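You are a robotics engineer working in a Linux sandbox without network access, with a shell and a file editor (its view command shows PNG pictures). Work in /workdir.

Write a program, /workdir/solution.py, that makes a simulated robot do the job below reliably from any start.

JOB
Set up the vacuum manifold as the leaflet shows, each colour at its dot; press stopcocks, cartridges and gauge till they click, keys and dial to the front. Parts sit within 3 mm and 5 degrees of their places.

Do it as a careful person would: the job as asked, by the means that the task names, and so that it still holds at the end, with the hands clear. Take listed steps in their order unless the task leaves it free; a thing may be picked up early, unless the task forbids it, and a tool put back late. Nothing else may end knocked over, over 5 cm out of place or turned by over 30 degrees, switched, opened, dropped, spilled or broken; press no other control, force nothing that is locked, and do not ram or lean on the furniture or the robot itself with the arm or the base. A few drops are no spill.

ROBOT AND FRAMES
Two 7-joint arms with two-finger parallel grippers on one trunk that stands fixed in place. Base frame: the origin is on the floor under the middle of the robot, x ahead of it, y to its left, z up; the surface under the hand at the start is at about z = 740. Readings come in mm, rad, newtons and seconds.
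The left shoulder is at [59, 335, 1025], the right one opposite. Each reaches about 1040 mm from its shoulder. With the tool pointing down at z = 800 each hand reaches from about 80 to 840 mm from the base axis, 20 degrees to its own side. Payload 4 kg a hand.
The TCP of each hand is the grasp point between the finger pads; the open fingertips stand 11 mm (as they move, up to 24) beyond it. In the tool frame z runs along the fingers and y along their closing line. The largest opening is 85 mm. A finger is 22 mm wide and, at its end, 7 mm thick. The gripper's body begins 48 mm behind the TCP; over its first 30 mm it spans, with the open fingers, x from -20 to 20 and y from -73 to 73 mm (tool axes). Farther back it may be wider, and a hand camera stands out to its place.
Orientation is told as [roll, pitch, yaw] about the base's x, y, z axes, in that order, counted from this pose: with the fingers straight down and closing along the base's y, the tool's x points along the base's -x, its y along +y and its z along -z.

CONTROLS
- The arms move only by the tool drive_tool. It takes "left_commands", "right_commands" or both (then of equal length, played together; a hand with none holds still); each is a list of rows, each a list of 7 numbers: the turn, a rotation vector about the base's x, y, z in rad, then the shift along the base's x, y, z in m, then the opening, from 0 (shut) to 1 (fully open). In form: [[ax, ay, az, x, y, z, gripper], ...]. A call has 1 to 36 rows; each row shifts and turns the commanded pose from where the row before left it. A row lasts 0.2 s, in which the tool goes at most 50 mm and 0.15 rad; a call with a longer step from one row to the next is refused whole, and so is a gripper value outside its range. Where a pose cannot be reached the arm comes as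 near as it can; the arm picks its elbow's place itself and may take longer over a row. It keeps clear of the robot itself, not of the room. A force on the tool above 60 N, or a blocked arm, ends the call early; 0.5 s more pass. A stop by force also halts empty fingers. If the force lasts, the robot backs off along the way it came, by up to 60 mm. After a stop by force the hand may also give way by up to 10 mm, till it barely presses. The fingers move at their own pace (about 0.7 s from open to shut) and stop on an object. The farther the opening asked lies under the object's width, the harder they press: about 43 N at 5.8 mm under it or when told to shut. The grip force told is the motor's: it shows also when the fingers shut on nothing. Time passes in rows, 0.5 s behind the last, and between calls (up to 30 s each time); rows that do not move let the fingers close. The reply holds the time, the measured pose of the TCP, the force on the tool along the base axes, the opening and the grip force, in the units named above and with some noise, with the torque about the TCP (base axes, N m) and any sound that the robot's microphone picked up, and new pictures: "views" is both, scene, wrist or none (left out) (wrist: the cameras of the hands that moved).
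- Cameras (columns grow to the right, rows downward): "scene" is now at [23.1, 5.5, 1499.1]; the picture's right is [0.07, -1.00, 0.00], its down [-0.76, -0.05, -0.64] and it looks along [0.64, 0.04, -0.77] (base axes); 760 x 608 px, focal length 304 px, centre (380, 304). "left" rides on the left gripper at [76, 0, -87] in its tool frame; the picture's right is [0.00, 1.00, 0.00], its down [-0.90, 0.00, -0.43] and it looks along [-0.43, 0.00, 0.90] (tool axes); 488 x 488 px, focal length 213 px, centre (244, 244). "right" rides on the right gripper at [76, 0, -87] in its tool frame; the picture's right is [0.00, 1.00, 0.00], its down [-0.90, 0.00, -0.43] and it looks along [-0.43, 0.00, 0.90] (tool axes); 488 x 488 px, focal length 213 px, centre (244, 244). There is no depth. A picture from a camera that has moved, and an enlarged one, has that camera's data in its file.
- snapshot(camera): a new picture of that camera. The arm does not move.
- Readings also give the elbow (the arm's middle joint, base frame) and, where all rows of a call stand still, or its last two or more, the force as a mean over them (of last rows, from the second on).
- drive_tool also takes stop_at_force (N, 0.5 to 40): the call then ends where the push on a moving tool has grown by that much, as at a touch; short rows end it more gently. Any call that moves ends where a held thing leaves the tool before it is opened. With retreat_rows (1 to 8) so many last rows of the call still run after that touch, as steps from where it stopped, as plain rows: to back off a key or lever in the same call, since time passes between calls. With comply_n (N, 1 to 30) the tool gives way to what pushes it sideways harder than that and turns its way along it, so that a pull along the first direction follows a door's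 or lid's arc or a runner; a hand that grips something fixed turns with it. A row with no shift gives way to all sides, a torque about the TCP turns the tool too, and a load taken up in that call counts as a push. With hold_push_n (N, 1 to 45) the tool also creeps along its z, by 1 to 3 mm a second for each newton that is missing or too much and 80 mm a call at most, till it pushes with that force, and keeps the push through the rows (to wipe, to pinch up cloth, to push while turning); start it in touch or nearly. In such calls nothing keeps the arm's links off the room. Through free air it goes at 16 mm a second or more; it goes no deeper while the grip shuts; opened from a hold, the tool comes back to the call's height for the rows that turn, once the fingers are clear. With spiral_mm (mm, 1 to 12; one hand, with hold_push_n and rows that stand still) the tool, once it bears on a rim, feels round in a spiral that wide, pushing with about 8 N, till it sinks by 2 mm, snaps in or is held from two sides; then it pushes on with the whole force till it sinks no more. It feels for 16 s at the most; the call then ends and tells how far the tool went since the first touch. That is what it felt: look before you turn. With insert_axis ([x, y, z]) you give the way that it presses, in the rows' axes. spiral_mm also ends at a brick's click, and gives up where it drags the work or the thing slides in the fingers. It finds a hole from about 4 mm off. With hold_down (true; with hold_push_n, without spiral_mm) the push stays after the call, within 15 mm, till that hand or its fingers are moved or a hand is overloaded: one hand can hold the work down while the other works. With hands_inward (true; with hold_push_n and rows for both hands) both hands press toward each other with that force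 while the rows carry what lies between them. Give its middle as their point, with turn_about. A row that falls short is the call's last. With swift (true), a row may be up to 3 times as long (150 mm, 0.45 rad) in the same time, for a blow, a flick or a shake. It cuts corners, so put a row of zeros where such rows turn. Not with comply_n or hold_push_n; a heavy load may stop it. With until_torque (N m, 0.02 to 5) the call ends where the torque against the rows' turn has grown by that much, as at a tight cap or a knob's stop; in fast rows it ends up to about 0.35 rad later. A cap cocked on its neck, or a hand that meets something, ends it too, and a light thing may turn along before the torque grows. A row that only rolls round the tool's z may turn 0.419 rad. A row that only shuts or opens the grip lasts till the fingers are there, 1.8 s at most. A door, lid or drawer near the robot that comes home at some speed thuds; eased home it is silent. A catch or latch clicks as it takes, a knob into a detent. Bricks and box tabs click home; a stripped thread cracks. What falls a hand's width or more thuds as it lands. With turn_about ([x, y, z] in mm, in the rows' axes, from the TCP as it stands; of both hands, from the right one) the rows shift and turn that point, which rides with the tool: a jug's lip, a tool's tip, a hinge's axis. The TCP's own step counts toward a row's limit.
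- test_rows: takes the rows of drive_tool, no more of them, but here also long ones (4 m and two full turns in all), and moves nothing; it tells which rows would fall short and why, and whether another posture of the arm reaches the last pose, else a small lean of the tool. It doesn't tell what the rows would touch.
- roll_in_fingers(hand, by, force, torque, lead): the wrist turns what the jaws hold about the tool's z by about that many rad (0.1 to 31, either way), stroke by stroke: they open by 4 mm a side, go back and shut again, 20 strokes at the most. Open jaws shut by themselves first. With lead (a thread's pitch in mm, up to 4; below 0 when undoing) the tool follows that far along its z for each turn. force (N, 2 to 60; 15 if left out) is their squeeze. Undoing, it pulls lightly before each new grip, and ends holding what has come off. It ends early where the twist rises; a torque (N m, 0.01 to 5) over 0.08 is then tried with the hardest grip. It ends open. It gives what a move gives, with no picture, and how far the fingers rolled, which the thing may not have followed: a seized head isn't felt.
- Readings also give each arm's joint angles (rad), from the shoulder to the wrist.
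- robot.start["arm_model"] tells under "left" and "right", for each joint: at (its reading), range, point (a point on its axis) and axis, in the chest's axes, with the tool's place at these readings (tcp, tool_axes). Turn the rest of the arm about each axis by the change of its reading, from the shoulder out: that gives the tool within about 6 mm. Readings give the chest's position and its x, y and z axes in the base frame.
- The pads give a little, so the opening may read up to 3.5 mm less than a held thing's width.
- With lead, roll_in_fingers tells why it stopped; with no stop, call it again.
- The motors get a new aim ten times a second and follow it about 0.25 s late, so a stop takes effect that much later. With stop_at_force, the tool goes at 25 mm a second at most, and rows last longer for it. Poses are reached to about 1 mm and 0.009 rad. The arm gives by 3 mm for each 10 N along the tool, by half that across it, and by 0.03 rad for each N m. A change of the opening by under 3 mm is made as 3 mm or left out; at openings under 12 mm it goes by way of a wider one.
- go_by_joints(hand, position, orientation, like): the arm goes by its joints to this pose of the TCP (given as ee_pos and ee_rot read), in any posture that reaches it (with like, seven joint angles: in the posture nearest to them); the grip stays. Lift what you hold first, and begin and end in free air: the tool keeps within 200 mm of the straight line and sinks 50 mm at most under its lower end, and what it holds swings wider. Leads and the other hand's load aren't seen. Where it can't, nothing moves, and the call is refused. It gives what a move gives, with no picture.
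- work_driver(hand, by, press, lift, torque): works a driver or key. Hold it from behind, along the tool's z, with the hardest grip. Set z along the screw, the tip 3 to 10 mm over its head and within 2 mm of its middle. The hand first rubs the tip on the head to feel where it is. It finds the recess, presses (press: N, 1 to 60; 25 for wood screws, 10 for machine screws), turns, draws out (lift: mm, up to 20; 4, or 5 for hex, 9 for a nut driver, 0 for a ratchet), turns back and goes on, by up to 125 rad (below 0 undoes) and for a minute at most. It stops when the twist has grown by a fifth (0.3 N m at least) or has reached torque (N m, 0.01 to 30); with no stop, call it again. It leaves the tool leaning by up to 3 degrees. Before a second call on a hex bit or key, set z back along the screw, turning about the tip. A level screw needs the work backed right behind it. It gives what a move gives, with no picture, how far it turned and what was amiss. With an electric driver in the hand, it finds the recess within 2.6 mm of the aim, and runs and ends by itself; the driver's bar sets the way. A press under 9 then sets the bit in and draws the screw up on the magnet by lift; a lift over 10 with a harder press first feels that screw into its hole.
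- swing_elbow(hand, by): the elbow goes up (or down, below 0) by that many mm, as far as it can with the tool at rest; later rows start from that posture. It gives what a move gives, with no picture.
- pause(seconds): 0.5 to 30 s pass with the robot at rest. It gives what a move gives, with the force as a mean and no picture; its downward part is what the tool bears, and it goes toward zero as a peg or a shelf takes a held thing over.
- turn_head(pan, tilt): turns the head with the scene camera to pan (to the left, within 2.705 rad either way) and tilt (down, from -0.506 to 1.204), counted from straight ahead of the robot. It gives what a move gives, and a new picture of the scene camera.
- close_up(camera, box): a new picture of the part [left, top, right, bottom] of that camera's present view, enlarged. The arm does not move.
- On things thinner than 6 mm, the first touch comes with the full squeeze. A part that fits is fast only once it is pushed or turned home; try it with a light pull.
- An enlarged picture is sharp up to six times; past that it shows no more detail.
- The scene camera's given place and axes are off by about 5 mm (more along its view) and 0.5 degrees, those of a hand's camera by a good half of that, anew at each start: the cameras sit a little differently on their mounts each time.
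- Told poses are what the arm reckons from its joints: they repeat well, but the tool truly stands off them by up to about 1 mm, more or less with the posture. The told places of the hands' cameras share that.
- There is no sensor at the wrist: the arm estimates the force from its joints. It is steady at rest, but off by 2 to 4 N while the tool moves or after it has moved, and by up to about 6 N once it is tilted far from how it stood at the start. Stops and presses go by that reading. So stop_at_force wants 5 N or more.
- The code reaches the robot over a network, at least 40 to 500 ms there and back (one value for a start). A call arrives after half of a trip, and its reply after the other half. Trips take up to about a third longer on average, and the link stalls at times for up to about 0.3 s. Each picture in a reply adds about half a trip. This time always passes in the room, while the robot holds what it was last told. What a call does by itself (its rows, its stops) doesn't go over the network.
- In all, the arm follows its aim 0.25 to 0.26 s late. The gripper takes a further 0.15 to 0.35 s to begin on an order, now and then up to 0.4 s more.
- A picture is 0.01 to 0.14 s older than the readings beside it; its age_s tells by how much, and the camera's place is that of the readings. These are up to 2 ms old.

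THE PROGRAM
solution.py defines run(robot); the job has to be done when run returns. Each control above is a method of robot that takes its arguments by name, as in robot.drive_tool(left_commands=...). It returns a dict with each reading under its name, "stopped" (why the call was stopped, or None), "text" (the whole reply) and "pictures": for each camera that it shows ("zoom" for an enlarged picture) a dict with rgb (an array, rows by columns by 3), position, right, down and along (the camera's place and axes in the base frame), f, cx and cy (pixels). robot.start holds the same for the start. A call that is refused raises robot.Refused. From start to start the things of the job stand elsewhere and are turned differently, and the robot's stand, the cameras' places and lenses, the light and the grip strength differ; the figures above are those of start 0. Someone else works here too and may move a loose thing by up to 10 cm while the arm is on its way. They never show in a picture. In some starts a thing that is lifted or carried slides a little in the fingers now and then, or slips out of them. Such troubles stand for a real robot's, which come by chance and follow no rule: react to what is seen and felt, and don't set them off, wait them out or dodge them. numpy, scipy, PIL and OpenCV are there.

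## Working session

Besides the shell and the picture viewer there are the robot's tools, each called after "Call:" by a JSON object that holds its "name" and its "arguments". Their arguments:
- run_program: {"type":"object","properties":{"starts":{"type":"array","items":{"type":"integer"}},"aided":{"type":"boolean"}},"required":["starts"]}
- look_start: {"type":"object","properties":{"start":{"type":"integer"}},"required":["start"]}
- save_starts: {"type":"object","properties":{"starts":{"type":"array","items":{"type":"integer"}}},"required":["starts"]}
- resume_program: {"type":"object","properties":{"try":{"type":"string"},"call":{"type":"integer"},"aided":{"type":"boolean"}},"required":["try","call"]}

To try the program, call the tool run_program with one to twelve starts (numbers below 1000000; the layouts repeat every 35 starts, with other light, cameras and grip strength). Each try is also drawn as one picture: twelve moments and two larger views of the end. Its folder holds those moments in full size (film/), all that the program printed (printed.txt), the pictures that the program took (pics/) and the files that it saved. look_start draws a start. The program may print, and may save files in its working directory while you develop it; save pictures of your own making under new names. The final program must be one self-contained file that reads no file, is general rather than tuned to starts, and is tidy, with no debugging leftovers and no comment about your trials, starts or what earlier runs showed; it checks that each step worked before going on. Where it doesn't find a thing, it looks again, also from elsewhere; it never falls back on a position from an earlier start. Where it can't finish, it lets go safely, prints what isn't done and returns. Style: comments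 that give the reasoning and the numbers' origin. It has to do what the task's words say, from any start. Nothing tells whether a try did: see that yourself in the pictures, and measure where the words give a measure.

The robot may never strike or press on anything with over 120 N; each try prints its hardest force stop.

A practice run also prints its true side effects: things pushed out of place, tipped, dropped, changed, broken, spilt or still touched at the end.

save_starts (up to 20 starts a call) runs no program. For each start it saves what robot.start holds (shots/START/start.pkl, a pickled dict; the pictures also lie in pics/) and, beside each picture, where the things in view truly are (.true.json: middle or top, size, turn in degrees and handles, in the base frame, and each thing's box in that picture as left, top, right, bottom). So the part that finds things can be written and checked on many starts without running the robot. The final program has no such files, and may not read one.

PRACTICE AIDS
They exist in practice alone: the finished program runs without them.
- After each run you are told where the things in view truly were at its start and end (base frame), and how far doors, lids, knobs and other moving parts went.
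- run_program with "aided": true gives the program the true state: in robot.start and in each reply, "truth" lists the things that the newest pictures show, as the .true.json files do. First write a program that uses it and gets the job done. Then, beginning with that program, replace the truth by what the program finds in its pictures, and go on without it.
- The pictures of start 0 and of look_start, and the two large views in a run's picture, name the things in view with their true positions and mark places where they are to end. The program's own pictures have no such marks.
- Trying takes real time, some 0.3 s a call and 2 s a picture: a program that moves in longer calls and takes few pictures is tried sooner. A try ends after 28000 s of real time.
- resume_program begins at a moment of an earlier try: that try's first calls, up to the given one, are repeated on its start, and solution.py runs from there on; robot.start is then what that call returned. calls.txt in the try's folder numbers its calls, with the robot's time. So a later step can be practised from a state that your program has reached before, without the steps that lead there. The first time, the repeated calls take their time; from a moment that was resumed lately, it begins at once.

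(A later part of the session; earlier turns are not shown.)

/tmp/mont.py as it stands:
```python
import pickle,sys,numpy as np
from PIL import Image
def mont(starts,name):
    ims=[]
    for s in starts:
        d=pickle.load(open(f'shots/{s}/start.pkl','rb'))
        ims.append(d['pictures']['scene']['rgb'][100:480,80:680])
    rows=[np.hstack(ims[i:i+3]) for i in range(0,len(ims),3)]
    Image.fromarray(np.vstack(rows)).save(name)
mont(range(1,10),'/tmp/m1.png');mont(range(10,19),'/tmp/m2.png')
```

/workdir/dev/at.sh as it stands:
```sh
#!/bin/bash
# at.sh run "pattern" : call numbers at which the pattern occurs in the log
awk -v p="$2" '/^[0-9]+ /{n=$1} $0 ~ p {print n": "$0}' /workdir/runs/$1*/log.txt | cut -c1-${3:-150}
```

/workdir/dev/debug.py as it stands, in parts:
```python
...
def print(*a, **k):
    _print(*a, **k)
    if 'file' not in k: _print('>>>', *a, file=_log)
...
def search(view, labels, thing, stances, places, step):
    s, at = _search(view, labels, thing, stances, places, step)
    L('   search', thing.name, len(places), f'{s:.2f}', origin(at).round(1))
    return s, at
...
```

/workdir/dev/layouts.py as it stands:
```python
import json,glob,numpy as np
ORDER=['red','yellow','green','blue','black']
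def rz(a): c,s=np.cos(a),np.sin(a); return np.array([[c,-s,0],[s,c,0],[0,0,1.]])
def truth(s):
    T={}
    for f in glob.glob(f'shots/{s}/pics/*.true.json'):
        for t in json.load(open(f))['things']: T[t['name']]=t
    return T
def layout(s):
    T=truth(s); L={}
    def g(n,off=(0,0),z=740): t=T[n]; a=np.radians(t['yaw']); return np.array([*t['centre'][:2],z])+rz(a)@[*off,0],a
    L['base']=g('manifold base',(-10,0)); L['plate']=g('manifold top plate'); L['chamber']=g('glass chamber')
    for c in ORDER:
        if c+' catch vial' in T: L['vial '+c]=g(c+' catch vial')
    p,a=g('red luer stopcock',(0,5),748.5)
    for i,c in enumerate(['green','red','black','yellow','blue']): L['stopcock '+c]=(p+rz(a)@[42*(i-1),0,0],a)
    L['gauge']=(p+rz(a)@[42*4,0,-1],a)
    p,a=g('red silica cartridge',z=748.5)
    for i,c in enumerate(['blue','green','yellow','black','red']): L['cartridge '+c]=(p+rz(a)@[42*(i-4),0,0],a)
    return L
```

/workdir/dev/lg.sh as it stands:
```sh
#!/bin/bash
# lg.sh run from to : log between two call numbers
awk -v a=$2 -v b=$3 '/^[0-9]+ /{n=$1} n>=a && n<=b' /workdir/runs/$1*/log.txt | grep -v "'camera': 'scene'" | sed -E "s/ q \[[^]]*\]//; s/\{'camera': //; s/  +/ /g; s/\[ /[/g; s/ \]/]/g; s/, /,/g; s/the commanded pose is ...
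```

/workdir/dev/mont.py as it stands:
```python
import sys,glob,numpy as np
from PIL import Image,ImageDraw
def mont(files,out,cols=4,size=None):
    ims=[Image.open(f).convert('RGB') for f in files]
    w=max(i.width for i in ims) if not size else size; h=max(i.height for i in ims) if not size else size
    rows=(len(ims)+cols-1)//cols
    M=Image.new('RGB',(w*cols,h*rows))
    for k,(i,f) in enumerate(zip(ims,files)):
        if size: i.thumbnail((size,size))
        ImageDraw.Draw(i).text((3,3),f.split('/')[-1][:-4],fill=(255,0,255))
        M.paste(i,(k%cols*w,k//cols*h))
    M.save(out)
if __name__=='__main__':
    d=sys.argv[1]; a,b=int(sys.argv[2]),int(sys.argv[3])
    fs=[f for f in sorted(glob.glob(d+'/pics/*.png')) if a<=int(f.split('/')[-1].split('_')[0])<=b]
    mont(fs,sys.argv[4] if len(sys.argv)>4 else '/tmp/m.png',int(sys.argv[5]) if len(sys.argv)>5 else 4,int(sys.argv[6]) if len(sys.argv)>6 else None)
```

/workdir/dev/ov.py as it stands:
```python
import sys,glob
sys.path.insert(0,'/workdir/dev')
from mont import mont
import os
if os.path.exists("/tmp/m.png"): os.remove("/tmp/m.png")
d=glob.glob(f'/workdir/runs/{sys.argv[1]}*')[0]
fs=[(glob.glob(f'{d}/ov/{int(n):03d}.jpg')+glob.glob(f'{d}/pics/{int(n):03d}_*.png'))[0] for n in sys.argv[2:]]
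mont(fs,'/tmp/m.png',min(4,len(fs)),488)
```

```bash
cd /workdir && dev/lg.sh 022_start3 0 26 | cut -c1-140
```

```text
1 t8 l go_by 1 [0 0 0] at [486.4,396.1,1062.0] F [-0.2,-2.3,1.9] w 85.3 0.0
2 t16 r go_by 1 [0 0 0] at [374.8,-36.6,1017.8] F [-0.1,-0.4,1.0] w 85.3 0.1
3 t18 l drive 6 [-106.4 164. -62.] at [379.5,559.6,1000.6] F [3.3,-1.7,3.9] w 85.3 0.1
4 t21 r drive 9 [45.2 -293.3 -17.7] at [418.7,-330.1,1000.5] F [-0.3,1.2,-0.6] w 85.3 0.1
5 turn_head {'pan': 0.14,'tilt': 0.9}
== survey cpu1
 search base 20598 0.68 [660. 214. 740.]
 fit base q0.90 d [0.3 0.1 0.] [0. 0. 0.5] at [660.3 214.1 740.] -94.0 | err [-2.4 -4.9 0.5] yaw 0 tilt 0/0
 search plate 20598 0.76 [629. 521. 740.]
 fit plate q0.96 d [0.1 -0. 0.] [0. 0. 0.] at [629.1 521. 740.] -84.0 | err [1.1 -3. 0.] yaw 0 tilt 0/0
 search leaflet 43968 0.80 [891. 243. 740.]
 fit leaflet q0.84 d [4.9 1.7 0.] [0. 0. -0.8] at [895.9 244.7 740.] -83.3 
 search rack 18336 0.68 [541. -53. 740.]
 fit rack q0.85 d [0.9 -0.3 0.] [0. 0. -0.2] at [541.9 -53.3 740.] -88.7 
 search rack 17912 0.81 [662. -145. 740.]
 fit rack q0.87 d [-0.8 1.7 0.] [0. 0. -0.4] at [661.2 -143.3 740.] 97.1 
 search chamber 17541 0.73 [473. 539. 740.]
 fit chamber q0.70 d [-1.5 -0.3 0.] [0. 0. -0.1] at [471.5 538.7 740.] -123.1 | err [0.5 -1.3 0.] yaw -0 tilt 0/0
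 search red vial 69604 0.80 [783. 305. 740.]
 fit red vial q0.95 d [-1.5 -0.4 0.] [0. 0. -0.] at [781.5 304.6 740.] -0.0 | err [-0.5 -5.4 0.] yaw 0 tilt 0/0
 search yellow vial 69556 0.80 [789. -22. 740.]
 fit yellow vial q0.96 d [-0.7 -0.9 0.] [0. 0. 1.3] at [788.3 -22.9 740.] 1.3 | err [-3.7 -7.9 0.] yaw 0 tilt 0/0
 search green vial 69511 0.78 [683. -298. 740.]
 fit green vial q0.91 d [0.6 -0.5 0.] [0. 0. 0.] at [683.6 -298.5 740.] 0.0 | err [-7.4 -8.5 0.] yaw 0 tilt 0/0
 search blue vial 69467 0.63 [799. 362. 740.]
 fit blue vial q0.90 d [0.8 -0.9 0.] [0. 0. 0.] at [799.8 361.1 740.] 0.0 | err [-0.2 -5.9 0.] yaw 0 tilt 0/0
 search black vial 69422 0.74 [555. 296. 740.]
 fit black vial q0.91 d [0.9 -0.5 0.] [0. 0. 0.] at [555.9 295.5 740.] 0.0 | err [-1.1 -3.5 0.] yaw 0 tilt 0/0
== calibrate cpu16
12 t46 l drive 26 [179.3 -355.2 -101.] at [559.4,204.1,899.1] F [-0.5,0.5,1.5] w 85.3 0.0
13 close_up 'left','box': [78,71,325,318]}
 search base 777 0.77 [662.3 222.1 740.]
 fit base q0.87 d [0.5 -0.1 0.] [0. 0. 0.2] at [662.8 221.9 740.] -93.8 | err [0.2 2.9 0.5] yaw 0 tilt 0/0
14 t51 l drive 18 [102.7 -42.2 0.4] at [662.4,162.3,898.7] F [-0.9,0.4,0.1] w 85.3 0.1
15 close_up 'left','box': [59,84,327,352]}
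 search base 777 0.40 [659.8 221.9 740.]
 fit base q0.85 d [0.4 -1.1 0.] [0. 0. 0.3] at [660.2 220.8 740.] -93.7 | err [-2.4 1.8 0.5] yaw 0 tilt 0/0
16 t56 l drive 18 [-52.8 98.5 0.8] at [610.0,261.2,900.7] F [1.1,-2.2,1.6] w 85.3 0.0
17 close_up 'left','box': [127,91,360,324]}
 search base 777 0.67 [659.2 217.8 740.]
 fit base q0.90 d [0.8 -0.2 0.] [0. 0. -0.1] at [660.1 217.6 740.] -93.8 | err [-2.6 -1.4 0.5] yaw 0 tilt 0/0
18 t61 l drive 17 [-230. 298.8 99.3] at [379.5,559.2,999.1] F [1.3,-1.6,1.8] w 85.3 0.1
19 t66 r drive 18 [190.5 437.5 -101.1] at [609.7,108.1,899.0] F [-0.8,1.0,0.3] w 85.3 0.1
20 close_up 'right','box': [95,110,298,313]}
 search base 777 0.52 [663.1 213.6 740.]
 fit base q0.42 d [0.2 2.5 0.] [0. 0. 0.6] at [663.2 216.1 740.] -93.2 | err [0.7 -2.8 0.5] yaw 1 tilt 0/0
== survey cpu17
21 t71 r drive 18 [-189.7 -438.1 101.] at [419.9,-330.3,1000.6] F [-1.3,1.4,-0.2] w 85.3 0.1
```

```bash
cd /workdir && ls -l --time-style=full-iso runs/022_start*/{solution.py,film.png} | awk '{print $7,$9}'; dev/at.sh 022_start1 "plan (left|right)|>>> the|pushed" 90 | awk 'NR%3==2 || />>>/' | tail -24; python3 dev/ov.py 022_start3 20 && python3 - <<'E'
import sys; sys.path.insert(0,'/workdir/dev')
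from mont import mont
import glob
R='/workdir/runs/022_start'
mont([R+'3/ov/020.jpg',R+'0/ov/302.jpg',R+'2/ov/304.jpg',R+'2/ov/308.jpg'],'/tmp/m.png',4,488)
E
```

```text
00:00:00.000000000 runs/022_start0/film.png
03:11:39.409441616 runs/022_start0/solution.py
00:00:00.000000000 runs/022_start1/film.png
03:11:37.981224037 runs/022_start1/solution.py
00:00:00.000000000 runs/022_start2/film.png
03:11:37.969955686 runs/022_start2/solution.py
00:00:00.000000000 runs/022_start3/film.png
03:11:39.379414981 runs/022_start3/solution.py
27:    plan right cost 0.0 width 18 lean 0 direct
46:    plan left cost 0.1 width 18 lean 8 direct
64:    plan left cost 0.1 width 18 lean 0 direct
84:    plan left cost 0.4 width 18 lean 8 direct
105:    plan left cost 1.5 width 18 lean 30 direct
127:    plan left cost 0.0 width 58.0 lean 0 direct
151:    plan left cost 1.8 width 58.0 lean 8 direct
175:    plan right cost 0.4 width 13.6 lean 0 direct
207:    plan right cost 0.5 width 13.6 lean 8 direct
242:    plan right cost 0.6 width 13.6 lean 8 direct
277:    plan right cost 2.1 width 23.5 lean 8 direct
312:    plan right cost 3.3 width 23.5 lean 15 direct
336:    plan right cost 1.0 width 16 lean 23 direct
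366:    plan right cost 0.0 width 20.8 lean 0 direct
387: >>> the yellow cartridge does not go in
387:    plan right cost 0.0 width 20 lean 0 direct
423: >>> yellow cartridge pushed True
428:    plan right cost 0.0 width 20.8 lean 0 direct
460:    plan right cost 0.4 width 20.8 lean 0 direct
496:    plan right cost 0.2 width 20.8 lean 15 direct
537: >>> red cartridge pushed True
539:    plan right cost 0.4 width 20.8 lean 0 direct
584: >>> blue cartridge pushed True
```

View /tmp/m.png

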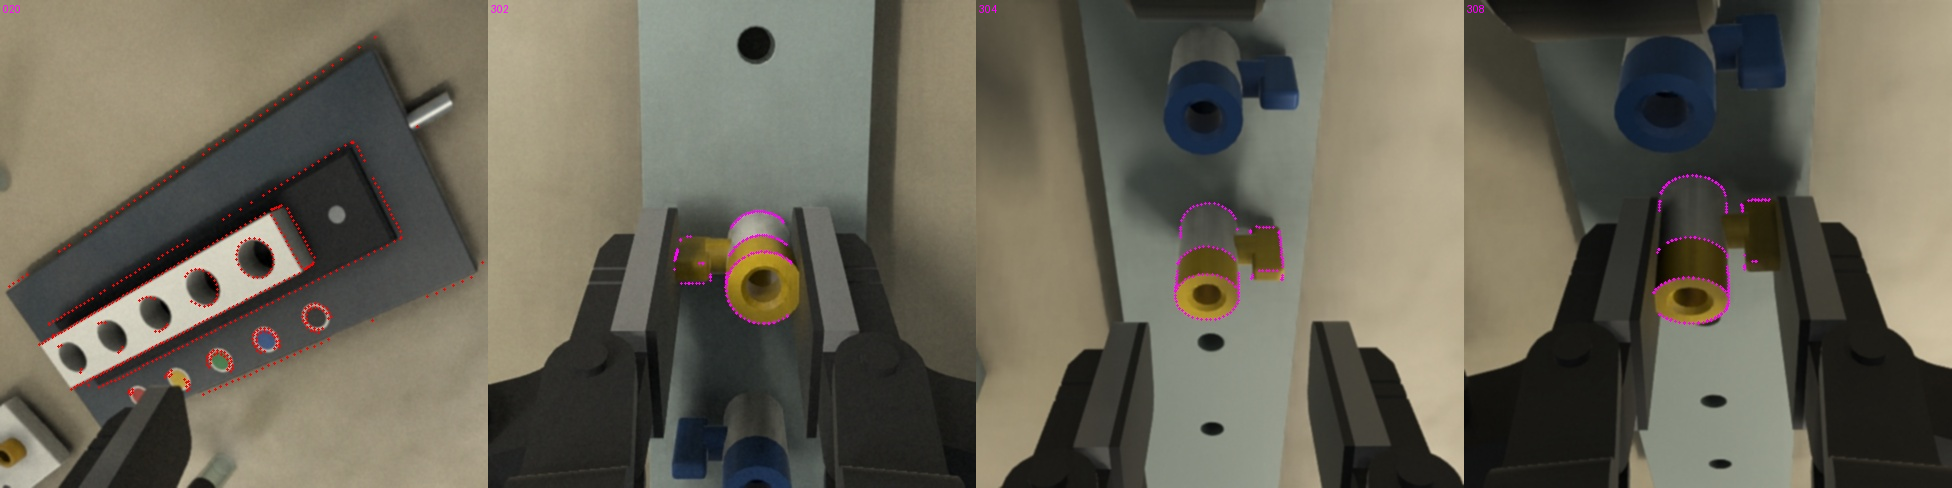

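View /workdir/runs/022_start1/film.png

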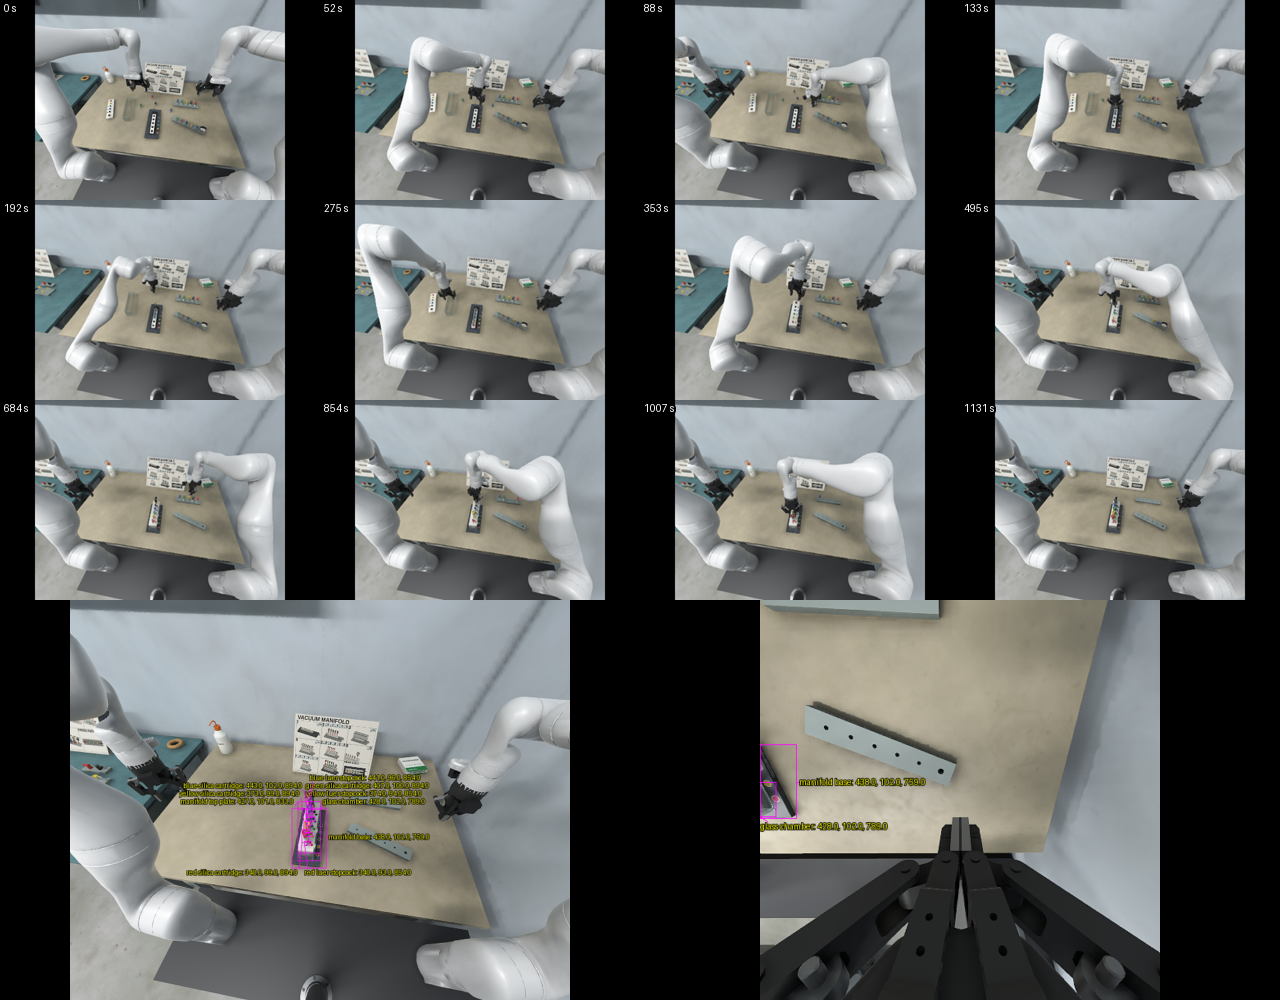

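```bash
cd /workdir && dev/lg.sh 022_start1 368 425 | grep -v "^ search\|close_up" | cut -c1-135
```

```text
 fit yellow cartridge q0.75 d [-0.3 -0. 0.] [0. 0. -0.] at [652.6 -182.2 748.5] 86.2 | err [-0.4 -0.2 -0.5] yaw 0 tilt 0/0
 fit yellow cartridge q0.75 d [-0.3 -0. 0.] [0. 0. -0.] at [652.6 -182.2 748.5] 86.2 | err [-0.4 -0.2 -0.5] yaw 0 tilt 0/0
369 t689 r drive 5 [0. 0. -23.9] at [652.5,-182.5,823.0] F [1.4,0.8,-0.2] w 28.8 0.2
370 t691 r drive 1 [0. 0. 0.] at [652.5,-182.6,822.9] F [1.4,0.8,-0.1] w 20.0 46.8
 fit yellow cartridge q0.53 d [0.4 -0.1 0.] [-0. -0. 0.] at [652.9 -182.2 748.5] 86.2 | err [-0.1 -0.2 -0.5] yaw 0 tilt 0/0
 fit yellow cartridge q0.58 d [0. 0.5 0.7] [0.2 -0. 0.] at [653. -181.7 749.2] 86.2 | err [-0. 0.2 0.2] yaw 0 tilt 0/0
372 t692 r drive 3 [0. 0. 12.] at [653.5,-182.6,835.4] F [0.7,2.1,0.5] w 20.0 47.1
== plan yellow cartridge cpu47
 plan right cost 0.0 width 20 lean 0 direct
== approach right cpu47
373 t699 r drive 30 [-281.2 284.4 124.] at [371.7,101.8,959.7] F [1.3,0.9,-0.5] w 20.0 47.0
 fit plate q0.68 d [0.4 0.1 0.] [0. 0. -0.2] at [427.3 103.3 819.] 1.7 | err [0.3 0.3 0.] yaw -0 tilt 0/0
 fit plate q0.75 d [-0.6 1.2 0.] [0. 0. 1.3] at [427.3 103.4 819.] 1.7 | err [0.3 0.4 0.] yaw -0 tilt 0/0
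 fit yellow cartridge q0.63 d [-0.8 1. 0.3] [0. -0. -0.] at [372.1 102.8 886.2] 2.0 | err [-0.1 -0.4 1.3] yaw 0 tilt 0/1
 fit yellow cartridge q0.61 d [-0.9 0.9 -0.3] [0. -0.4 -0.] at [372. 102.8 885.7] 2.0 | err [-0.4 -0.4 0.7] yaw 0 tilt 1/1
375 t701 r drive 1 [1.8 -0.6 -0.6] at [374.4,100.4,958.6] F [1.4,0.5,0.6] w 20.0 47.3
376 t702 r drive 1 [-0.9 0.8 0.5] at [372.3,102.3,959.2] F [1.5,1.0,1.0] w 20.0 46.7
377 t704 r drive 3 [0. 0. -11.] at [372.6,102.1,947.4] F [1.4,0.5,1.7] w 20.0 46.8
 fit plate q0.76 d [0.2 -0. 0.] [0. 0. 0.1] at [427.5 103.4 819.] 1.8 | err [0.5 0.4 0.] yaw -0 tilt 0/0
 fit plate q0.79 d [-0.8 -1. 0.] [0. 0. 0.1] at [427.5 103.3 819.] 1.8 | err [0.5 0.3 0.] yaw -0 tilt 0/0
 fit yellow cartridge q0.52 d [-0. 0.5 -0.] [-0. 0.2 -0.] at [373. 102.9 873.9] 1.6 | err [-0.1 0. 0.9] yaw 0 tilt 0/0
 fit yellow cartridge q0.53 d [0.2 0.5 0.9] [-0. 0.7 -0.] at [373.2 102.9 874.9] 1.6 | err [0.4 0. 1.9] yaw 0 tilt 0/0
== enter right cpu49
379 t705 r drive 1 [0.9 -1.5 -0.2] at [373.2,100.4,947.7] F [0.8,0.7,0.8] w 20.0 46.5
380 t707 r drive 8 [0. 0. -15.5] at [373.3,100.3,943.5] F [0.2,0.3,1.6] w 20.0 46.7 stopped in row 6 (right hand): the force on the too
== press cpu49
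381 t708 r drive 2 [-0.1 -0.1 -3.] at [373.3,100.3,943.5] F [-0.6,-0.4,6.0] w 20.0 46.8
382 t710 r drive 2 [-0.2 -0.2 -3.] at [373.4,100.4,943.4] F [-1.2,-1.5,10.9] w 20.0 47.3
383 t711 r drive 2 [-0.4 -0.4 -3.] at [373.2,100.3,943.1] F [-1.1,-2.0,14.9] w 20.0 46.8
384 t712 r drive 2 [0.6 0.6 8.6] at [373.4,100.4,943.0] F [0.1,0.8,1.3] w 20.0 46.8
385 t729 r drive 1 [0. 0. 0.] at [372.4,97.9,940.7] F [0.3,2.5,9.8] w 19.6 46.6 the right tool went since the first touch: [-1.3,-2.5,-
386 t730 r drive 1 [0. 0. 5.7] at [372.1,97.1,941.1] F [1.8,3.2,1.2] w 19.6 47.0
387 t731 r drive 2 [0. 0. 12.] at [371.1,95.9,952.6] F [0.1,1.5,0.0] w 19.6 47.3
>>> the yellow cartridge does not go in
== plan yellow cartridge cpu49
 plan right cost 0.0 width 20 lean 0 direct
== approach right cpu49
388 t733 r drive 5 [2.4 4.7 6.5] at [373.8,100.8,959.1] F [-0.4,1.0,-0.2] w 19.6 46.8
 fit plate q0.70 d [0. -1.1 0.] [0. 0. 0.1] at [427.6 102.2 819.] 1.9 | err [0.6 0.2 0.] yaw -0 tilt 0/0
 fit plate q0.73 d [0. 0.9 0.] [0. 0. 1.6] at [427.6 102.2 819.] 1.9 | err [0.6 0.2 0.] yaw -0 tilt 0/0
 fit yellow cartridge q0.53 d [-0.7 0.3 0.5] [-0. 0. 0.] at [373.4 102.3 886.2] 2.0 | err [-0.7 0.3 -0.8] yaw 0 tilt 0/1
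 fit yellow cartridge q0.56 d [1.2 0.1 4.1] [0. -0.1 0.] at [375.2 102.1 889.7] 2.0 | err [1.1 0.1 2.8] yaw 0 tilt 0/1
390 t735 r drive 1 [0.4 -1.7 -0.5] at [374.2,98.8,959.0] F [0.7,1.2,1.4] w 19.6 46.6
391 t736 r drive 3 [0. 0. -11.] at [374.5,98.9,946.9] F [-0.8,1.3,0.5] w 19.6 47.2
 fit plate q0.76 d [-0. -0. 0.] [0. 0. -0.1] at [427.5 102.2 819.] 1.8 | err [0.5 0.2 0.] yaw -0 tilt 0/0
 fit plate q0.79 d [0. 1. 0.] [0. 0. 1.5] at [427.6 102.2 819.] 1.8 | err [0.6 0.2 0.] yaw -0 tilt 0/0
 fit yellow cartridge q0.54 d [0.3 -0.2 0.4] [0. -0.5 0.] at [374.8 99.9 874.3] 1.6 | err [-0.6 1. -0.6] yaw 0 tilt 1/1
 fit yellow cartridge q0.62 d [1.4 -0.2 2.7] [0. -0.3 0.] at [375.9 99.8 876.7] 1.6 | err [0.6 0.9 1.7] yaw 0 tilt 1/1
== enter right cpu50
393 t738 r drive 1 [-0.1 0.4 -0.7] at [374.6,99.7,946.9] F [0.0,2.3,0.9] w 19.6 46.4
394 t740 r drive 8 [0. 0. -15.7] at [373.9,99.8,941.7] F [0.6,1.1,0.6] w 19.6 47.1 stopped in row 7 (right hand): the force on the tool
== press cpu50
395 t742 r drive 2 [0.1 -0.2 -3.] at [373.9,99.8,941.7] F [-0.1,0.2,5.5] w 19.6 47.1
396 t743 r drive 2 [-0. -0.3 -3.] at [374.0,99.5,941.2] F [-0.9,0.7,9.7] w 19.6 46.6
397 t744 r drive 2 [-0.2 -0.1 -3.] at [374.4,99.5,940.8] F [-0.9,0.3,13.0] w 19.6 46.7
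398 t745 r drive 2 [-0.4 -0.1 -3.] at [374.4,99.5,940.4] F [-0.4,-0.2,17.4] w 19.6 47.2
399 t746 r drive 2 [1.1 0.4 10.7] at [374.6,99.4,940.5] F [0.6,3.0,0.8] w 19.6 46.9
400 t764 r drive 1 [0. 0. 0.] at [374.0,98.9,938.1] F [-0.4,-0.9,9.9] w 19.6 46.5 the right tool went since the first touch: [-0.6,-0.6
401 t765 r drive 1 [0. 0. 5.7] at [374.0,99.9,938.3] F [1.5,0.1,-0.1] w 19.6 46.8
402 t766 r drive 1 [0.4 -0.6 0.] at [374.0,99.8,938.3] F [1.4,0.5,0.8] w 19.6 46.8
== press cpu50
403 t767 r drive 2 [0.2 -0.3 -3.] at [374.1,99.7,938.3] F [0.8,0.1,4.5] w 19.6 47.1
404 t768 r drive 2 [0.1 -0.3 -3.] at [374.1,99.5,938.2] F [0.0,0.3,8.8] w 19.6 46.1
405 t769 r drive 2 [-0.1 -0.1 -3.] at [374.7,99.7,938.3] F [0.3,-0.6,13.7] w 19.6 47.1
406 t770 r drive 2 [-0.4 -0.4 -3.] at [375.4,100.0,938.0] F [0.8,-0.6,17.5] w 19.6 46.9
407 t771 r drive 2 [-0.7 -0.6 -3.] at [375.1,99.7,936.9] F [1.1,0.5,20.9] w 19.6 46.3
408 t772 r drive 2 [2. 1.5 13.6] at [375.2,99.6,937.0] F [0.7,1.9,2.3] w 19.6 46.7
409 t774 r drive 1 [0. 0. 0.] at [375.2,99.4,937.0] F [1.0,1.3,2.0] w 27.6 0.0
410 t775 r drive 3 [0. 0. 26.9] at [374.8,99.0,964.5] F [1.5,0.7,-0.1] w 27.6 0.0
== push_home yellow cartridge cpu50
411 t780 r drive 23 [-1.4 1.5 4.8] at [373.0,101.0,970.0] F [2.2,2.0,1.5] w 0.0 38.1
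 fit plate q0.77 d [-0.1 0.5 0.] [0. 0. 0.2] at [427.5 102.7 819.] 2.1 | err [-0.5 0.7 0.] yaw 0 tilt 0/0
 fit plate q0.77 d [-0.1 0.5 0.] [0. 0. 0.2] at [427.5 102.7 819.] 2.1 | err [-0.5 0.7 0.] yaw 0 tilt 0/0
413 t782 r drive 1 [0.3 -0.3 -10.7] at [373.3,100.7,959.2] F [0.5,3.1,1.7] w 0.0 37.7
414 t784 r drive 8 [0. 0. -15.] at [374.2,101.7,953.3] F [0.7,0.7,1.5] w 0.0 38.4 stopped in row 8 (right hand): the force on the tool 
== press cpu50
415 t786 r drive 2 [0. -0.4 -3.] at [374.1,101.2,953.2] F [0.2,1.1,6.1] w 0.0 36.7
416 t787 r drive 2 [0. 0. -3.] at [374.2,101.3,953.2] F [-0.2,0.4,10.1] w 0.0 36.3
417 t788 r drive 2 [-0.1 -0.2 -3.] at [374.2,101.4,953.1] F [0.1,0.1,14.5] w 0.0 36.8
418 t789 r drive 2 [-0.1 -0.3 -3.] at [374.6,102.2,952.8] F [0.1,-0.5,18.8] w 0.0 37.4
419 t790 r drive 2 [-0.3 -0.8 -3.] at [374.7,101.9,952.7] F [0.7,-0.5,23.5] w 0.0 37.2
420 t792 r drive 2 [-0.3 -0.7 -3.] at [374.5,101.1,952.3] F [1.6,-0.2,27.4] w 0.0 37.0
421 t793 r drive 2 [-0. -0.1 -3.] at [373.9,101.1,948.5] F [0.4,-0.4,26.6] w 0.0 37.2 heard: snap
422 t794 r drive 3 [0.4 1.8 16.2] at [373.0,100.7,948.8] F [0.7,1.1,2.9] w 0.0 38.0
423 t795 r drive 3 [0. 0. 20.] at [372.8,100.2,968.1] F [2.4,1.1,0.1] w 0.0 38.0
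>>> yellow cartridge pushed True
== check right yellow cartridge cpu50
424 t799 r drive 14 [-49.5 0.5 -14.1] at [323.4,101.2,954.7] F [3.1,4.1,1.2] w 0.0 37.6
 fit plate q0.69 d [0.5 0.5 0.] [0. 0. -0.1] at [427.9 103.2 819.] 2.0 | err [-0.1 1.2 0.] yaw -0 tilt 0/0
 fit plate q0.64 d [0.5 1.4 0.] [0. 0. 1.4] at [428. 103.1 819.] 2.0 | err [-0. 1.1 0.] yaw -0 tilt 0/0
 fit yellow cartridge q0.68 d [0. -0.5 0.2] [1.2 0.6 -0.1] at [373.8 100.8 863.2] 1.9 | err [0.1 0.1 0.2] yaw 0 tilt 1/1
>>> yellow cartridge [0. -0.5 0.2] [1.2 0.6 -0.1] 1.3
== install black cartridge cpu51
== pick black cartridge cpu51
== plan black cartridge cpu51
 plan right cost 0.0 width 20.8 lean 0 direct
```

```bash
cd /workdir && cat > dev/presses.py <<'E'
import sys,re,glob
for d in sorted(glob.glob(f'/workdir/runs/{sys.argv[1]}*')):
    print(d[14:]); cur=None; on=False
    for l in open(d+'/log.txt'):
        if l.startswith('== install'): name=l.split('cpu')[0][11:]
        if l.startswith(('== enter','== push_home')):
            on=re.search(sys.argv[2],name); z0=None
            if on: print('\n ',name,l[3:8],end=': ')
        elif l.startswith(('== check','== plan','== survey')): on=False
        m=re.match(r'(\d+) t\d+ . drive (\d+) \[(.*?)\] at \[(.*?)\] F \[(.*?)\] w (\S+)',l)
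        if on and m:
            at=[float(x) for x in m[4].split(',')]; F=[float(x) for x in m[5].split(',')]; dz=float(m[3].split()[2])
            if z0 is None and dz<-12: z0=at; print(f'#{m[1]}',end=' ')
            if z0 and (dz<0 or 'first touch' in l): print(f"{at[2]-z0[2]:.1f}/{F[2]:.0f}"+('S' if 'first touch' in l else '')+(f'({at[0]-z0[0]:.1f},{at[1]-z0[1]:.1f})!' if 'heard' in l else ''),end=' ')
    print()
E
python3 dev/presses.py 022 "stopc|cartr|gauge"
```

```text
022_start0

  green stopcock  enter: #197 0.0/2 0.1/7 -4.6/6 -4.6/10 -4.7/15 -4.6/8 -4.7/12 -4.7/16 -4.8/21 -4.8/25 -4.9/28 
  green stopcock  push_: #216 0.0/2 -0.1/6 -0.2/11 -0.3/15 -0.4/19 -0.5/24 -0.7/26 -1.3/30(0.3,0.2)! 
  red stopcock  enter: #246 0.0/1 0.1/5 0.1/9 -5.9/6(0.7,0.4)! 
  black stopcock  enter: #273 0.0/9 0.0/13 -0.1/17 0.1/5 0.0/9 -0.1/14 -0.1/18 -0.2/22 -0.3/26 -1.0/28(-0.7,0.0)! 
022_start1

  green stopcock  enter: #189 0.0/2 0.0/7 0.0/12 0.0/16 -5.5/1S -5.6/6 -5.7/11 -5.7/15 -5.8/20 -5.9/25 -6.7/27(0.0,-2.3)! 
  red stopcock  enter: #223 0.0/2 0.4/6 0.4/11 0.3/16 -3.7/14S -2.8/2 -3.2/8 -3.8/13 -4.1/17 -4.2/22 -5.0/26(-0.5,1.3)! 
  black stopcock  enter: #258 0.0/1 0.0/5 -1.5/2 -4.9/6 -4.9/11 -5.0/15 -4.9/4 -4.9/8 -5.0/12 -5.0/16 -5.1/21 -5.9/22(-0.2,-0.8)! 
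  yellow stopcock  enter: #295 0.0/3 -0.1/7 -0.2/12 -0.3/17 0.0/4 -0.1/9 -0.2/14 -0.3/18 -1.2/21(0.2,-0.2)! 
  blue stopcock  enter: #326 0.0/2 -0.1/6 -0.2/10 -1.4/13(0.2,0.1)! 
  gauge  enter: #350 0.0/7 -0.2/11 -0.3/13 0.1/5 -0.1/10 -0.3/13 -1.2/15(0.3,0.0)! 
  yellow cartridge  enter: #380 0.0/2 0.0/6 -0.1/11 -0.4/15 -2.8/10S 
  yellow cartridge  enter: #394 0.0/1 0.0/6 -0.5/10 -0.9/13 -1.3/17 -3.6/10S -3.4/4 -3.5/9 -3.4/14 -3.7/18 -4.8/21 
  yellow cartridge  push_: #414 0.0/2 -0.1/6 -0.1/10 -0.2/14 -0.5/19 -0.6/24 -1.0/27 -4.8/27(-0.3,-0.6)! 
  black cartridge  enter: #440 0.0/4 0.0/8 -0.2/12 -0.5/14 -1.2/16 -6.0/8S -5.7/9 -5.8/13 -6.1/16 -8.5/18(0.4,-2.2)! 
  green cartridge  enter: #476 0.0/1 0.0/6 0.0/10 -0.4/13 -1.6/16 -4.7/7S -4.9/8 -4.9/14 -5.0/17 -7.3/17(-0.9,-2.4)! 
  red cartridge  enter: #512 0.0/2 -0.2/7 -1.0/10 -1.6/16 -5.1/8S -5.3/7 -5.4/12 -5.4/16 -5.8/21 
  red cartridge  push_: #530 0.0/2 -0.1/6 -0.2/11 -0.3/16 -0.4/21 -3.8/20(-0.5,0.2)! 
  blue cartridge  enter: #555 0.0/1 0.0/5 0.0/10 -0.1/12 -1.1/14 -5.3/6S -4.9/6 -4.9/10 -4.9/15 -5.3/19 
  blue cartridge  push_: #575 0.0/1 0.0/6 -0.1/9 -0.2/14 -0.3/18 -0.3/22 -3.5/23(-0.8,0.2)! 
022_start2

  green stopcock  enter: #222 0.0/0 -3.3/-1 -3.9/2 -4.0/8 -4.1/13 -4.2/18 -4.0/5 -4.1/10 -4.1/15 -4.2/20 -4.4/25 -5.1/29(0.3,-0.1)! 
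  black stopcock  enter: #258 0.0/1 0.2/5 -0.2/6 -5.6/5(-0.5,-0.4)! 
  red stopcock  enter: #284 0.0/-0 0.0/5 0.0/9 -0.1/13 -4.1/-1S -4.4/4 -4.5/8 -4.6/12 -5.4/14(-1.5,2.1)! 
022_start3
```

```bash
cd /workdir && dev/lg.sh 022_start1 436 457 | grep -v "^ search\|close_up" | cut -c1-150; dev/at.sh 022_start1 "fit (red|blue|green) cartridge" 170 | awk -F: '$1>480' | sed 's/  */ /g' | cut -c1-150 | tail -32
```

```text
 fit plate q0.85 d [0.3 -1. 0.] [0. 0. 0.2] at [428.3 102.2 819.] 2.2 | err [0.3 0.2 0.] yaw 0 tilt 0/0
 fit black cartridge q0.48 d [1.1 -0. -0.2] [-0.2 -0.2 0.] at [476.8 104.4 911.8] 121.7 
 fit black cartridge q0.50 d [1.1 -0.1 0.] [-0.1 -0.1 0.] at [476.9 104.3 912.1] 121.7 
437 t826 r drive 1 [0. -1.4 1.2] at [476.1,103.7,987.0] F [-0.7,1.2,2.7] w 20.8 46.4
438 t828 r drive 8 [0. 0. -37.7] at [475.9,104.0,948.8] F [1.1,1.2,2.0] w 20.8 47.4
 fit plate q0.83 d [0.2 0. 0.] [0. 0. 0.] at [428.4 102.2 819.] 2.2 | err [0.4 0.2 0.] yaw 0 tilt 0/0
 fit black cartridge q0.62 d [0.6 -0.1 -0.1] [-0.3 -0.3 -0.] at [476.9 104.3 875.] 122.2 
 fit black cartridge q0.58 d [0.7 -0.3 0.1] [-0.3 -0.3 -0.] at [476.9 104.1 875.2] 122.2 
== enter right cpu53
440 t831 r drive 8 [0. 0. -15.7] at [476.1,104.0,943.1] F [0.7,1.4,4.0] w 20.8 47.0 stopped in row 7 (right hand): the force on the tool changed by as
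== press cpu53
441 t832 r drive 2 [-0.1 0. -3.] at [476.1,104.0,943.1] F [0.1,0.7,8.2] w 20.8 47.2
442 t834 r drive 2 [-0.2 -0.1 -3.] at [475.9,103.9,942.9] F [0.6,0.4,11.5] w 20.8 46.8
443 t835 r drive 2 [0. -0.1 -3.] at [476.1,104.0,942.6] F [-0.6,-0.5,14.1] w 20.8 46.7
444 t836 r drive 2 [-0.3 -0.3 -3.] at [476.1,104.0,941.9] F [-0.1,-0.9,16.5] w 20.8 46.9
445 t837 r drive 2 [0.4 0.4 10.8] at [476.3,104.2,941.9] F [1.2,1.0,2.9] w 20.8 46.6
446 t854 r drive 1 [0. 0. 0.] at [477.1,99.4,937.1] F [4.4,4.0,8.1] w 20.4 46.4 the right tool went since the first touch: [0.7,-4.8,-4.5]
447 t855 r drive 1 [0. 0. 3.8] at [476.6,99.0,937.2] F [4.8,4.3,2.4] w 20.4 46.9
448 t857 r drive 3 [-1. 4.6 0.] at [475.8,100.4,937.4] F [3.5,0.2,4.8] w 20.4 46.7
== press cpu53
449 t858 r drive 2 [0.4 -0.2 -3.] at [475.7,100.4,937.4] F [2.8,-0.1,9.0] w 20.4 46.3
450 t859 r drive 2 [0.3 -0.2 -3.] at [475.8,100.6,937.3] F [2.2,-0.7,13.2] w 20.4 46.4
451 t860 r drive 2 [0.2 -0.4 -3.] at [476.2,101.0,937.0] F [2.3,0.1,16.3] w 20.4 47.0
452 t861 r drive 2 [-0.1 -0.5 -3.] at [476.5,101.8,934.6] F [2.1,1.2,17.8] w 20.0 47.0 heard: snap
453 t862 r drive 2 [-0.1 2.7 9.2] at [476.9,102.3,934.7] F [3.4,1.3,5.3] w 20.0 46.4
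454 t863 r drive 1 [0. 0. 2.1] at [476.4,102.6,934.8] F [3.8,1.4,3.0] w 20.0 47.0
455 t865 r drive 1 [0. 0. 0.] at [475.2,102.9,934.5] F [2.3,2.9,1.4] w 27.6 0.1
456 t866 r drive 3 [0. 0. 29.6] at [475.6,102.3,964.1] F [1.6,1.0,1.0] w 27.6 0.0
== check right black cartridge cpu53
457 t869 r drive 10 [-49.4 -48.3 -10.1] at [425.9,54.9,954.2] F [2.3,0.8,0.4] w 27.6 0.0
494: fit green cartridge q0.68 d [ 0.1 -0.2 1. ] [ 1.8 -0.1 0.1] at [407.5 101.1 864. ] 2.2 | err [-0.6 0.1 1. ] yaw 0 tilt 2/1
496: fit red cartridge q0.77 d [0. 0.1 0. ] [0. 0. 0.4] at [ 649.2 -265.2 748.5] 88.0 | err [ 0.2 0.8 -0.5] yaw 0 tilt 0/0
496: fit red cartridge q0.78 d [ 0. -0.9 0. ] [0. 0. 0.1] at [ 649.2 -265.2 748.5] 87.7 | err [ 0.2 0.8 -0.5] yaw 0 tilt 0/0
498: fit red cartridge q0.71 d [ 0.2 -0.9 0. ] [0. 0. 0.] at [ 649.5 -266.1 748.5] 87.7 | err [ 0.5 -0.1 -0.5] yaw 0 tilt 0/0
498: fit red cartridge q0.71 d [1.2 1.1 0. ] [0. 0. 0.] at [ 649.5 -266.1 748.5] 87.7 | err [ 0.5 -0.1 -0.5] yaw 0 tilt 0/0
502: fit red cartridge q0.59 d [ 0.3 -0.1 0. ] [ 0. -0. -0.] at [ 649.7 -266.2 748.5] 87.9 | err [-0.3 -0.2 -0.5] yaw 0 tilt 0/1
502: fit red cartridge q0.57 d [-0.1 0.5 0.4] [ 0.2 0. -0. ] at [ 649.6 -265.8 748.9] 87.8 | err [-0.4 0.1 -0. ] yaw 0 tilt 0/1
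505: fit red cartridge q0.46 d [-0.4 1. -0.1] [-0. 0.1 0. ] at [338.5 99.8 890.2] 2.3 | err [ 0.7 -0.3 1.2] yaw 0 tilt 0/1
505: fit red cartridge q0.44 d [-0.5 1. -0.1] [-0.1 0.3 0. ] at [338.4 99.7 890.2] 2.3 | err [ 0.6 -0.3 1.2] yaw 0 tilt 0/1
508: fit red cartridge q0.55 d [-0.3 -0. 0.4] [-0. 0. -0.] at [339.8 99.3 874.3] 1.9 | err [-0.3 -0.7 0.3] yaw 0 tilt 0/1
508: fit red cartridge q0.56 d [0.4 0.2 1.7] [-0.1 0.5 -0. ] at [340.5 99.5 875.5] 1.9 | err [ 0.6 -0.4 1.6] yaw 0 tilt 0/1
539: fit red cartridge q0.68 d [-0.3 -0.4 0.5] [-0.3 2.8 -0.1] at [339.4 98.8 863.5] 2.1 | err [-0. -0. 0.5] yaw 0 tilt 3/2
541: fit blue cartridge q0.77 d [-0.1 0.4 0. ] [0. 0. 0.] at [656.1 -97. 748.5] 87.7 | err [ 0.1 1. -0.5] yaw 0 tilt 0/0
541: fit blue cartridge q0.76 d [-0.1 0.4 0. ] [0. 0. 0.] at [656.1 -97. 748.5] 87.6 | err [ 0.1 1. -0.5] yaw 0 tilt 0/0
543: fit blue cartridge q0.67 d [ 0. -1.2 0. ] [ 0. 0. -0.] at [656.1 -98.2 748.5] 87.7 | err [ 0.1 -0.2 -0.5] yaw 0 tilt 0/0
543: fit blue cartridge q0.67 d [ 0. -0.2 0. ] [ 0. 0. -0.] at [656.1 -98.2 748.5] 87.7 | err [ 0.1 -0.2 -0.5] yaw 0 tilt 0/0
547: fit blue cartridge q0.61 d [-0.6 0.4 0. ] [-0. -0. -0.] at [655.5 -97.9 748.5] 87.3 | err [-0.5 0.1 -0.5] yaw 0 tilt 0/1
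547: fit blue cartridge q0.63 d [0.2 0.1 0.5] [-0.1 0.1 0. ] at [655.7 -97.8 749. ] 87.3 | err [-0.2 0.3 0.1] yaw 0 tilt 0/1
550: fit blue cartridge q0.68 d [-0.3 0.1 0.2] [-0. -0.1 0. ] at [441.8 103.4 890.5] 47.4 | err [-0.3 0.4 0.5] yaw 0 tilt 0/1
550: fit blue cartridge q0.66 d [-0.2 0.1 0.2] [-0. -0.2 0. ] at [441.9 103.4 890.4] 47.4 | err [-0.3 0.4 0.4] yaw 0 tilt 0/1
554: fit blue cartridge q0.70 d [0.2 0.3 0.2] [-0.1 -0.2 0. ] at [442.3 102.5 874.2] 46.9 | err [0.3 0.6 0.2] yaw 0 tilt 0/1
554: fit blue cartridge q0.70 d [0.3 0.3 0.5] [-0.1 -0.2 0. ] at [442.5 102.4 874.4] 46.9 | err [0.5 0.5 0.5] yaw 0 tilt 0/1
586: fit blue cartridge q0.72 d [ 0.4 -0. 0. ] [-1.3 2.3 0.1] at [441.3 102.1 863. ] 47.1 | err [-0.5 0.8 0. ] yaw 0 tilt 3/3
```

```bash
cd /workdir && python3 dev/presses.py 022 "vial|chamber|plate"; for s in 0 1 2; do dev/at.sh 022_start$s "first touch" 230 | sed -E 's/ drive.*at \[/ [/; s/F \[.*the (left|right) tool went since the first touch//' | cut -c1-130 | head -9; done; cat dev/tplan.py dev/data.py
```

```text
022_start0

  blue vial  enter: #41 0.0/2 
  red vial  enter: #62 0.0/1 -15.3/1S 
  black vial  enter: #86 0.0/1 
  yellow vial  enter: #108 0.0/8 
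  green vial  enter: #133 0.0/4 
  chamber  enter: #156 0.0/0 -3.6/-4S 
  plate  enter: #178 0.0/-1 
022_start1

  blue vial  enter: #39 0.0/2 
  black vial  enter: #58 0.0/2 
  green vial  enter: #78 0.0/0 
  red vial  enter: #98 0.0/1 
  yellow vial  enter: #120 0.0/0 -13.4/2S 
  chamber  enter: #145 0.0/-4 
  plate  enter: #167 0.0/6 
022_start2

  yellow vial  enter: #42 0.0/8 
  blue vial  enter: #68 0.0/2 -16.0/2S 
  green vial  enter: #89 0.0/2 -13.8/2S 
  red vial  enter: #114 0.0/6 
  black vial  enter: #138 0.0/0 
  chamber  enter: #161 0.0/-0 
  plate  enter: 
  plate  enter: #202 0.0/-1 
022_start3

63: 63 t149 r [644.6, 100.2, 814.8] : [-1.7, -1.5, 0.1] stopped in row 1 (right hand): it sank and bears again, or is held from tw
157: 157 t321 l [555.4, 88.9, 817.6] : [-5.7, -0.2, -3.8] stopped in row 1 (left hand): it sank and bears again, or is held from t
121: 121 t261 l [378.8, 102.5, 815.5] : [-1.7, 1.4, 0.3] stopped in row 1 (left hand): it sank and bears again, or is held from tw
194: 194 t394 r [407.3, 99.8, 874.4] : [0.4, -2.0, -5.1] stopped in row 1 (right hand): it sank and bears again, or is held from t
228: 228 t459 r [338.5, 104.3, 876.4] : [-0.6, 1.1, -4.1]
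385: 385 t729 r [372.4, 97.9, 940.7] : [-1.3, -2.5, -2.4]
400: 400 t764 r [374.0, 98.9, 938.1] : [-0.6, -0.6, -2.1]
446: 446 t854 r [477.1, 99.4, 937.1] : [0.7, -4.8, -4.5]
482: 482 t925 r [408.1, 97.2, 938.2] : [-0.1, -3.2, -3.1]
517: 517 t1000 r [348.3, 98.4, 941.2] : [4.0, -1.0, -3.7]
561: 561 t1087 r [448.6, 103.9, 937.5] : [3.8, 2.1, -4.0]
69: 69 t157 l [503.2, 140.2, 814.7] : [-1.1, -0.4, -16.2] stopped in row 1 (left hand): it sank and bears again, or is held from t
90: 90 t199 l [540.6, 139.6, 815.8] : [1.3, -1.6, -13.9] stopped in row 1 (left hand): it sank and bears again, or is held from tw
289: 289 t523 l [601.8, 135.9, 878.6] : [-2.0, 2.5, 0.2] stopped in row 1 (left hand): it sank and bears again, or is held from tw
from lib import *
from layouts import layout
import time
H=namedtuple('H','side shoulder')
hands=[H('left',np.array([59,335,1025.])),H('right',np.array([59,-335,1025.]))]
# the way between two poses must begin and end on them
rng=np.random.default_rng(0)
a=pose((500,100,850))@spin(2.)@spin(.4,Y)@DOWN; b=pose((700,400,800))@spin(-2.)@spin(-.3,X)@DOWN
p=between(hands[0].shoulder,a,b); print(abs(p[0]-a).max(),abs(p[-1]-b).max(),len(p),np.degrees(posture(hands[0].shoulder,p)[2]).round())
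for s in map(int,sys.argv[1:]):
    L=layout(s); T={}; t0=time.time()
    for k,(p,a) in L.items():
        kind,*c=k.split(); T[k]=Thing(kind,globals()[kind+'_shape'](*c),*c,at=pose(p,a*Z))
    T['gauge'].at=T['gauge'].at@pose((2,0,0))
    T['r1']=Thing('rack',rack_shape(273),at=T['stopcock green'].at@pose((100.2,0,-8.5)))
    T['r2']=Thing('rack',rack_shape(242),at=T['cartridge yellow'].at@pose((0,0,-8.5)))
    leaf=Thing('leaflet',leaflet_shape(),at=pose((max(p[0] for k,(p,a) in L.items() if abs(p[1])<200)+45,50,740),-np.pi/2*Z))
    seats=[('vial '+c,Seat(T['base'],pose((STATION[c],0,21)),24)) for c in COLOURS if 'vial '+c in T]+[('chamber',Seat(T['base'],pose((0,0,14)),2)),('plate',Seat(T['base'],pose((0,0,79))))]
    seats+=[('stopcock '+c,Seat(T['plate'],pose((STATION[c],0,19)))) for c in ('green','red','black','yellow','blue')]+[('gauge',Seat(T['plate'],pose((90,0,19.5))))]+[('cartridge '+c,Seat(T['stopcock '+c],pose((0,0,25)),24)) for c in COLOURS]
    out=[]
    for k,seat in seats:
        t=T[k]; h=Heights(union(u.placed for u in T.values() if u is not t),leaf)
        p=min((best_plan(x,h,t.at,seat.poses,grasps(t)) for x in hands),key=lambda p:p.cost)
        if np.isfinite(p.cost): out.append(f'{k[0]}{p.hand.side[0].upper()}{p.cost:.0f}/{np.degrees(tilt(p.grasp@DOWN)):.0f}'+('' if p.width==GRIPS[t.kind][0].width else '*')); t.at=seat.poses[p.goal]
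        else: out.append(k+' NONE'); t.at=seat.at
    print(s,' '.join(out),f'{time.time()-t0:.0f}s')
import pickle,glob,numpy as np
RUNS={3:'011_start3',**{s:f'012_start{s}' for s in (1,2,5,9,12,14,18)}}
def pictures(s):
    L=pickle.load(open(f'runs/{RUNS[s]}/log.pkl','rb')); tiles=[]; wrist=[]; last=None
    for n,k,r in L:
        if 'left_ee_pos' in r: last=r
        if n=='close_up':
            if k['camera']=='scene': tiles.append(r['pictures']['zoom'])
            else: wrist.append((k['camera'],r['pictures']['zoom'],last))
    return tiles,wrist
def mosaic(tiles):
    cx=max(t['cx'] for t in tiles); cy=max(t['cy'] for t in tiles)
    offs=[(round(cx-t['cx']),round(cy-t['cy'])) for t in tiles]; h,w=tiles[0]['rgb'].shape[:2]
    rgb=np.zeros((max(o[1] for o in offs)+h,max(o[0] for o in offs)+w,3),np.uint8)
    for t,(x,y) in zip(tiles,offs): rgb[y:y+h,x:x+w]=t['rgb']
    return dict(tiles[0],rgb=rgb,cx=cx,cy=cy)
```

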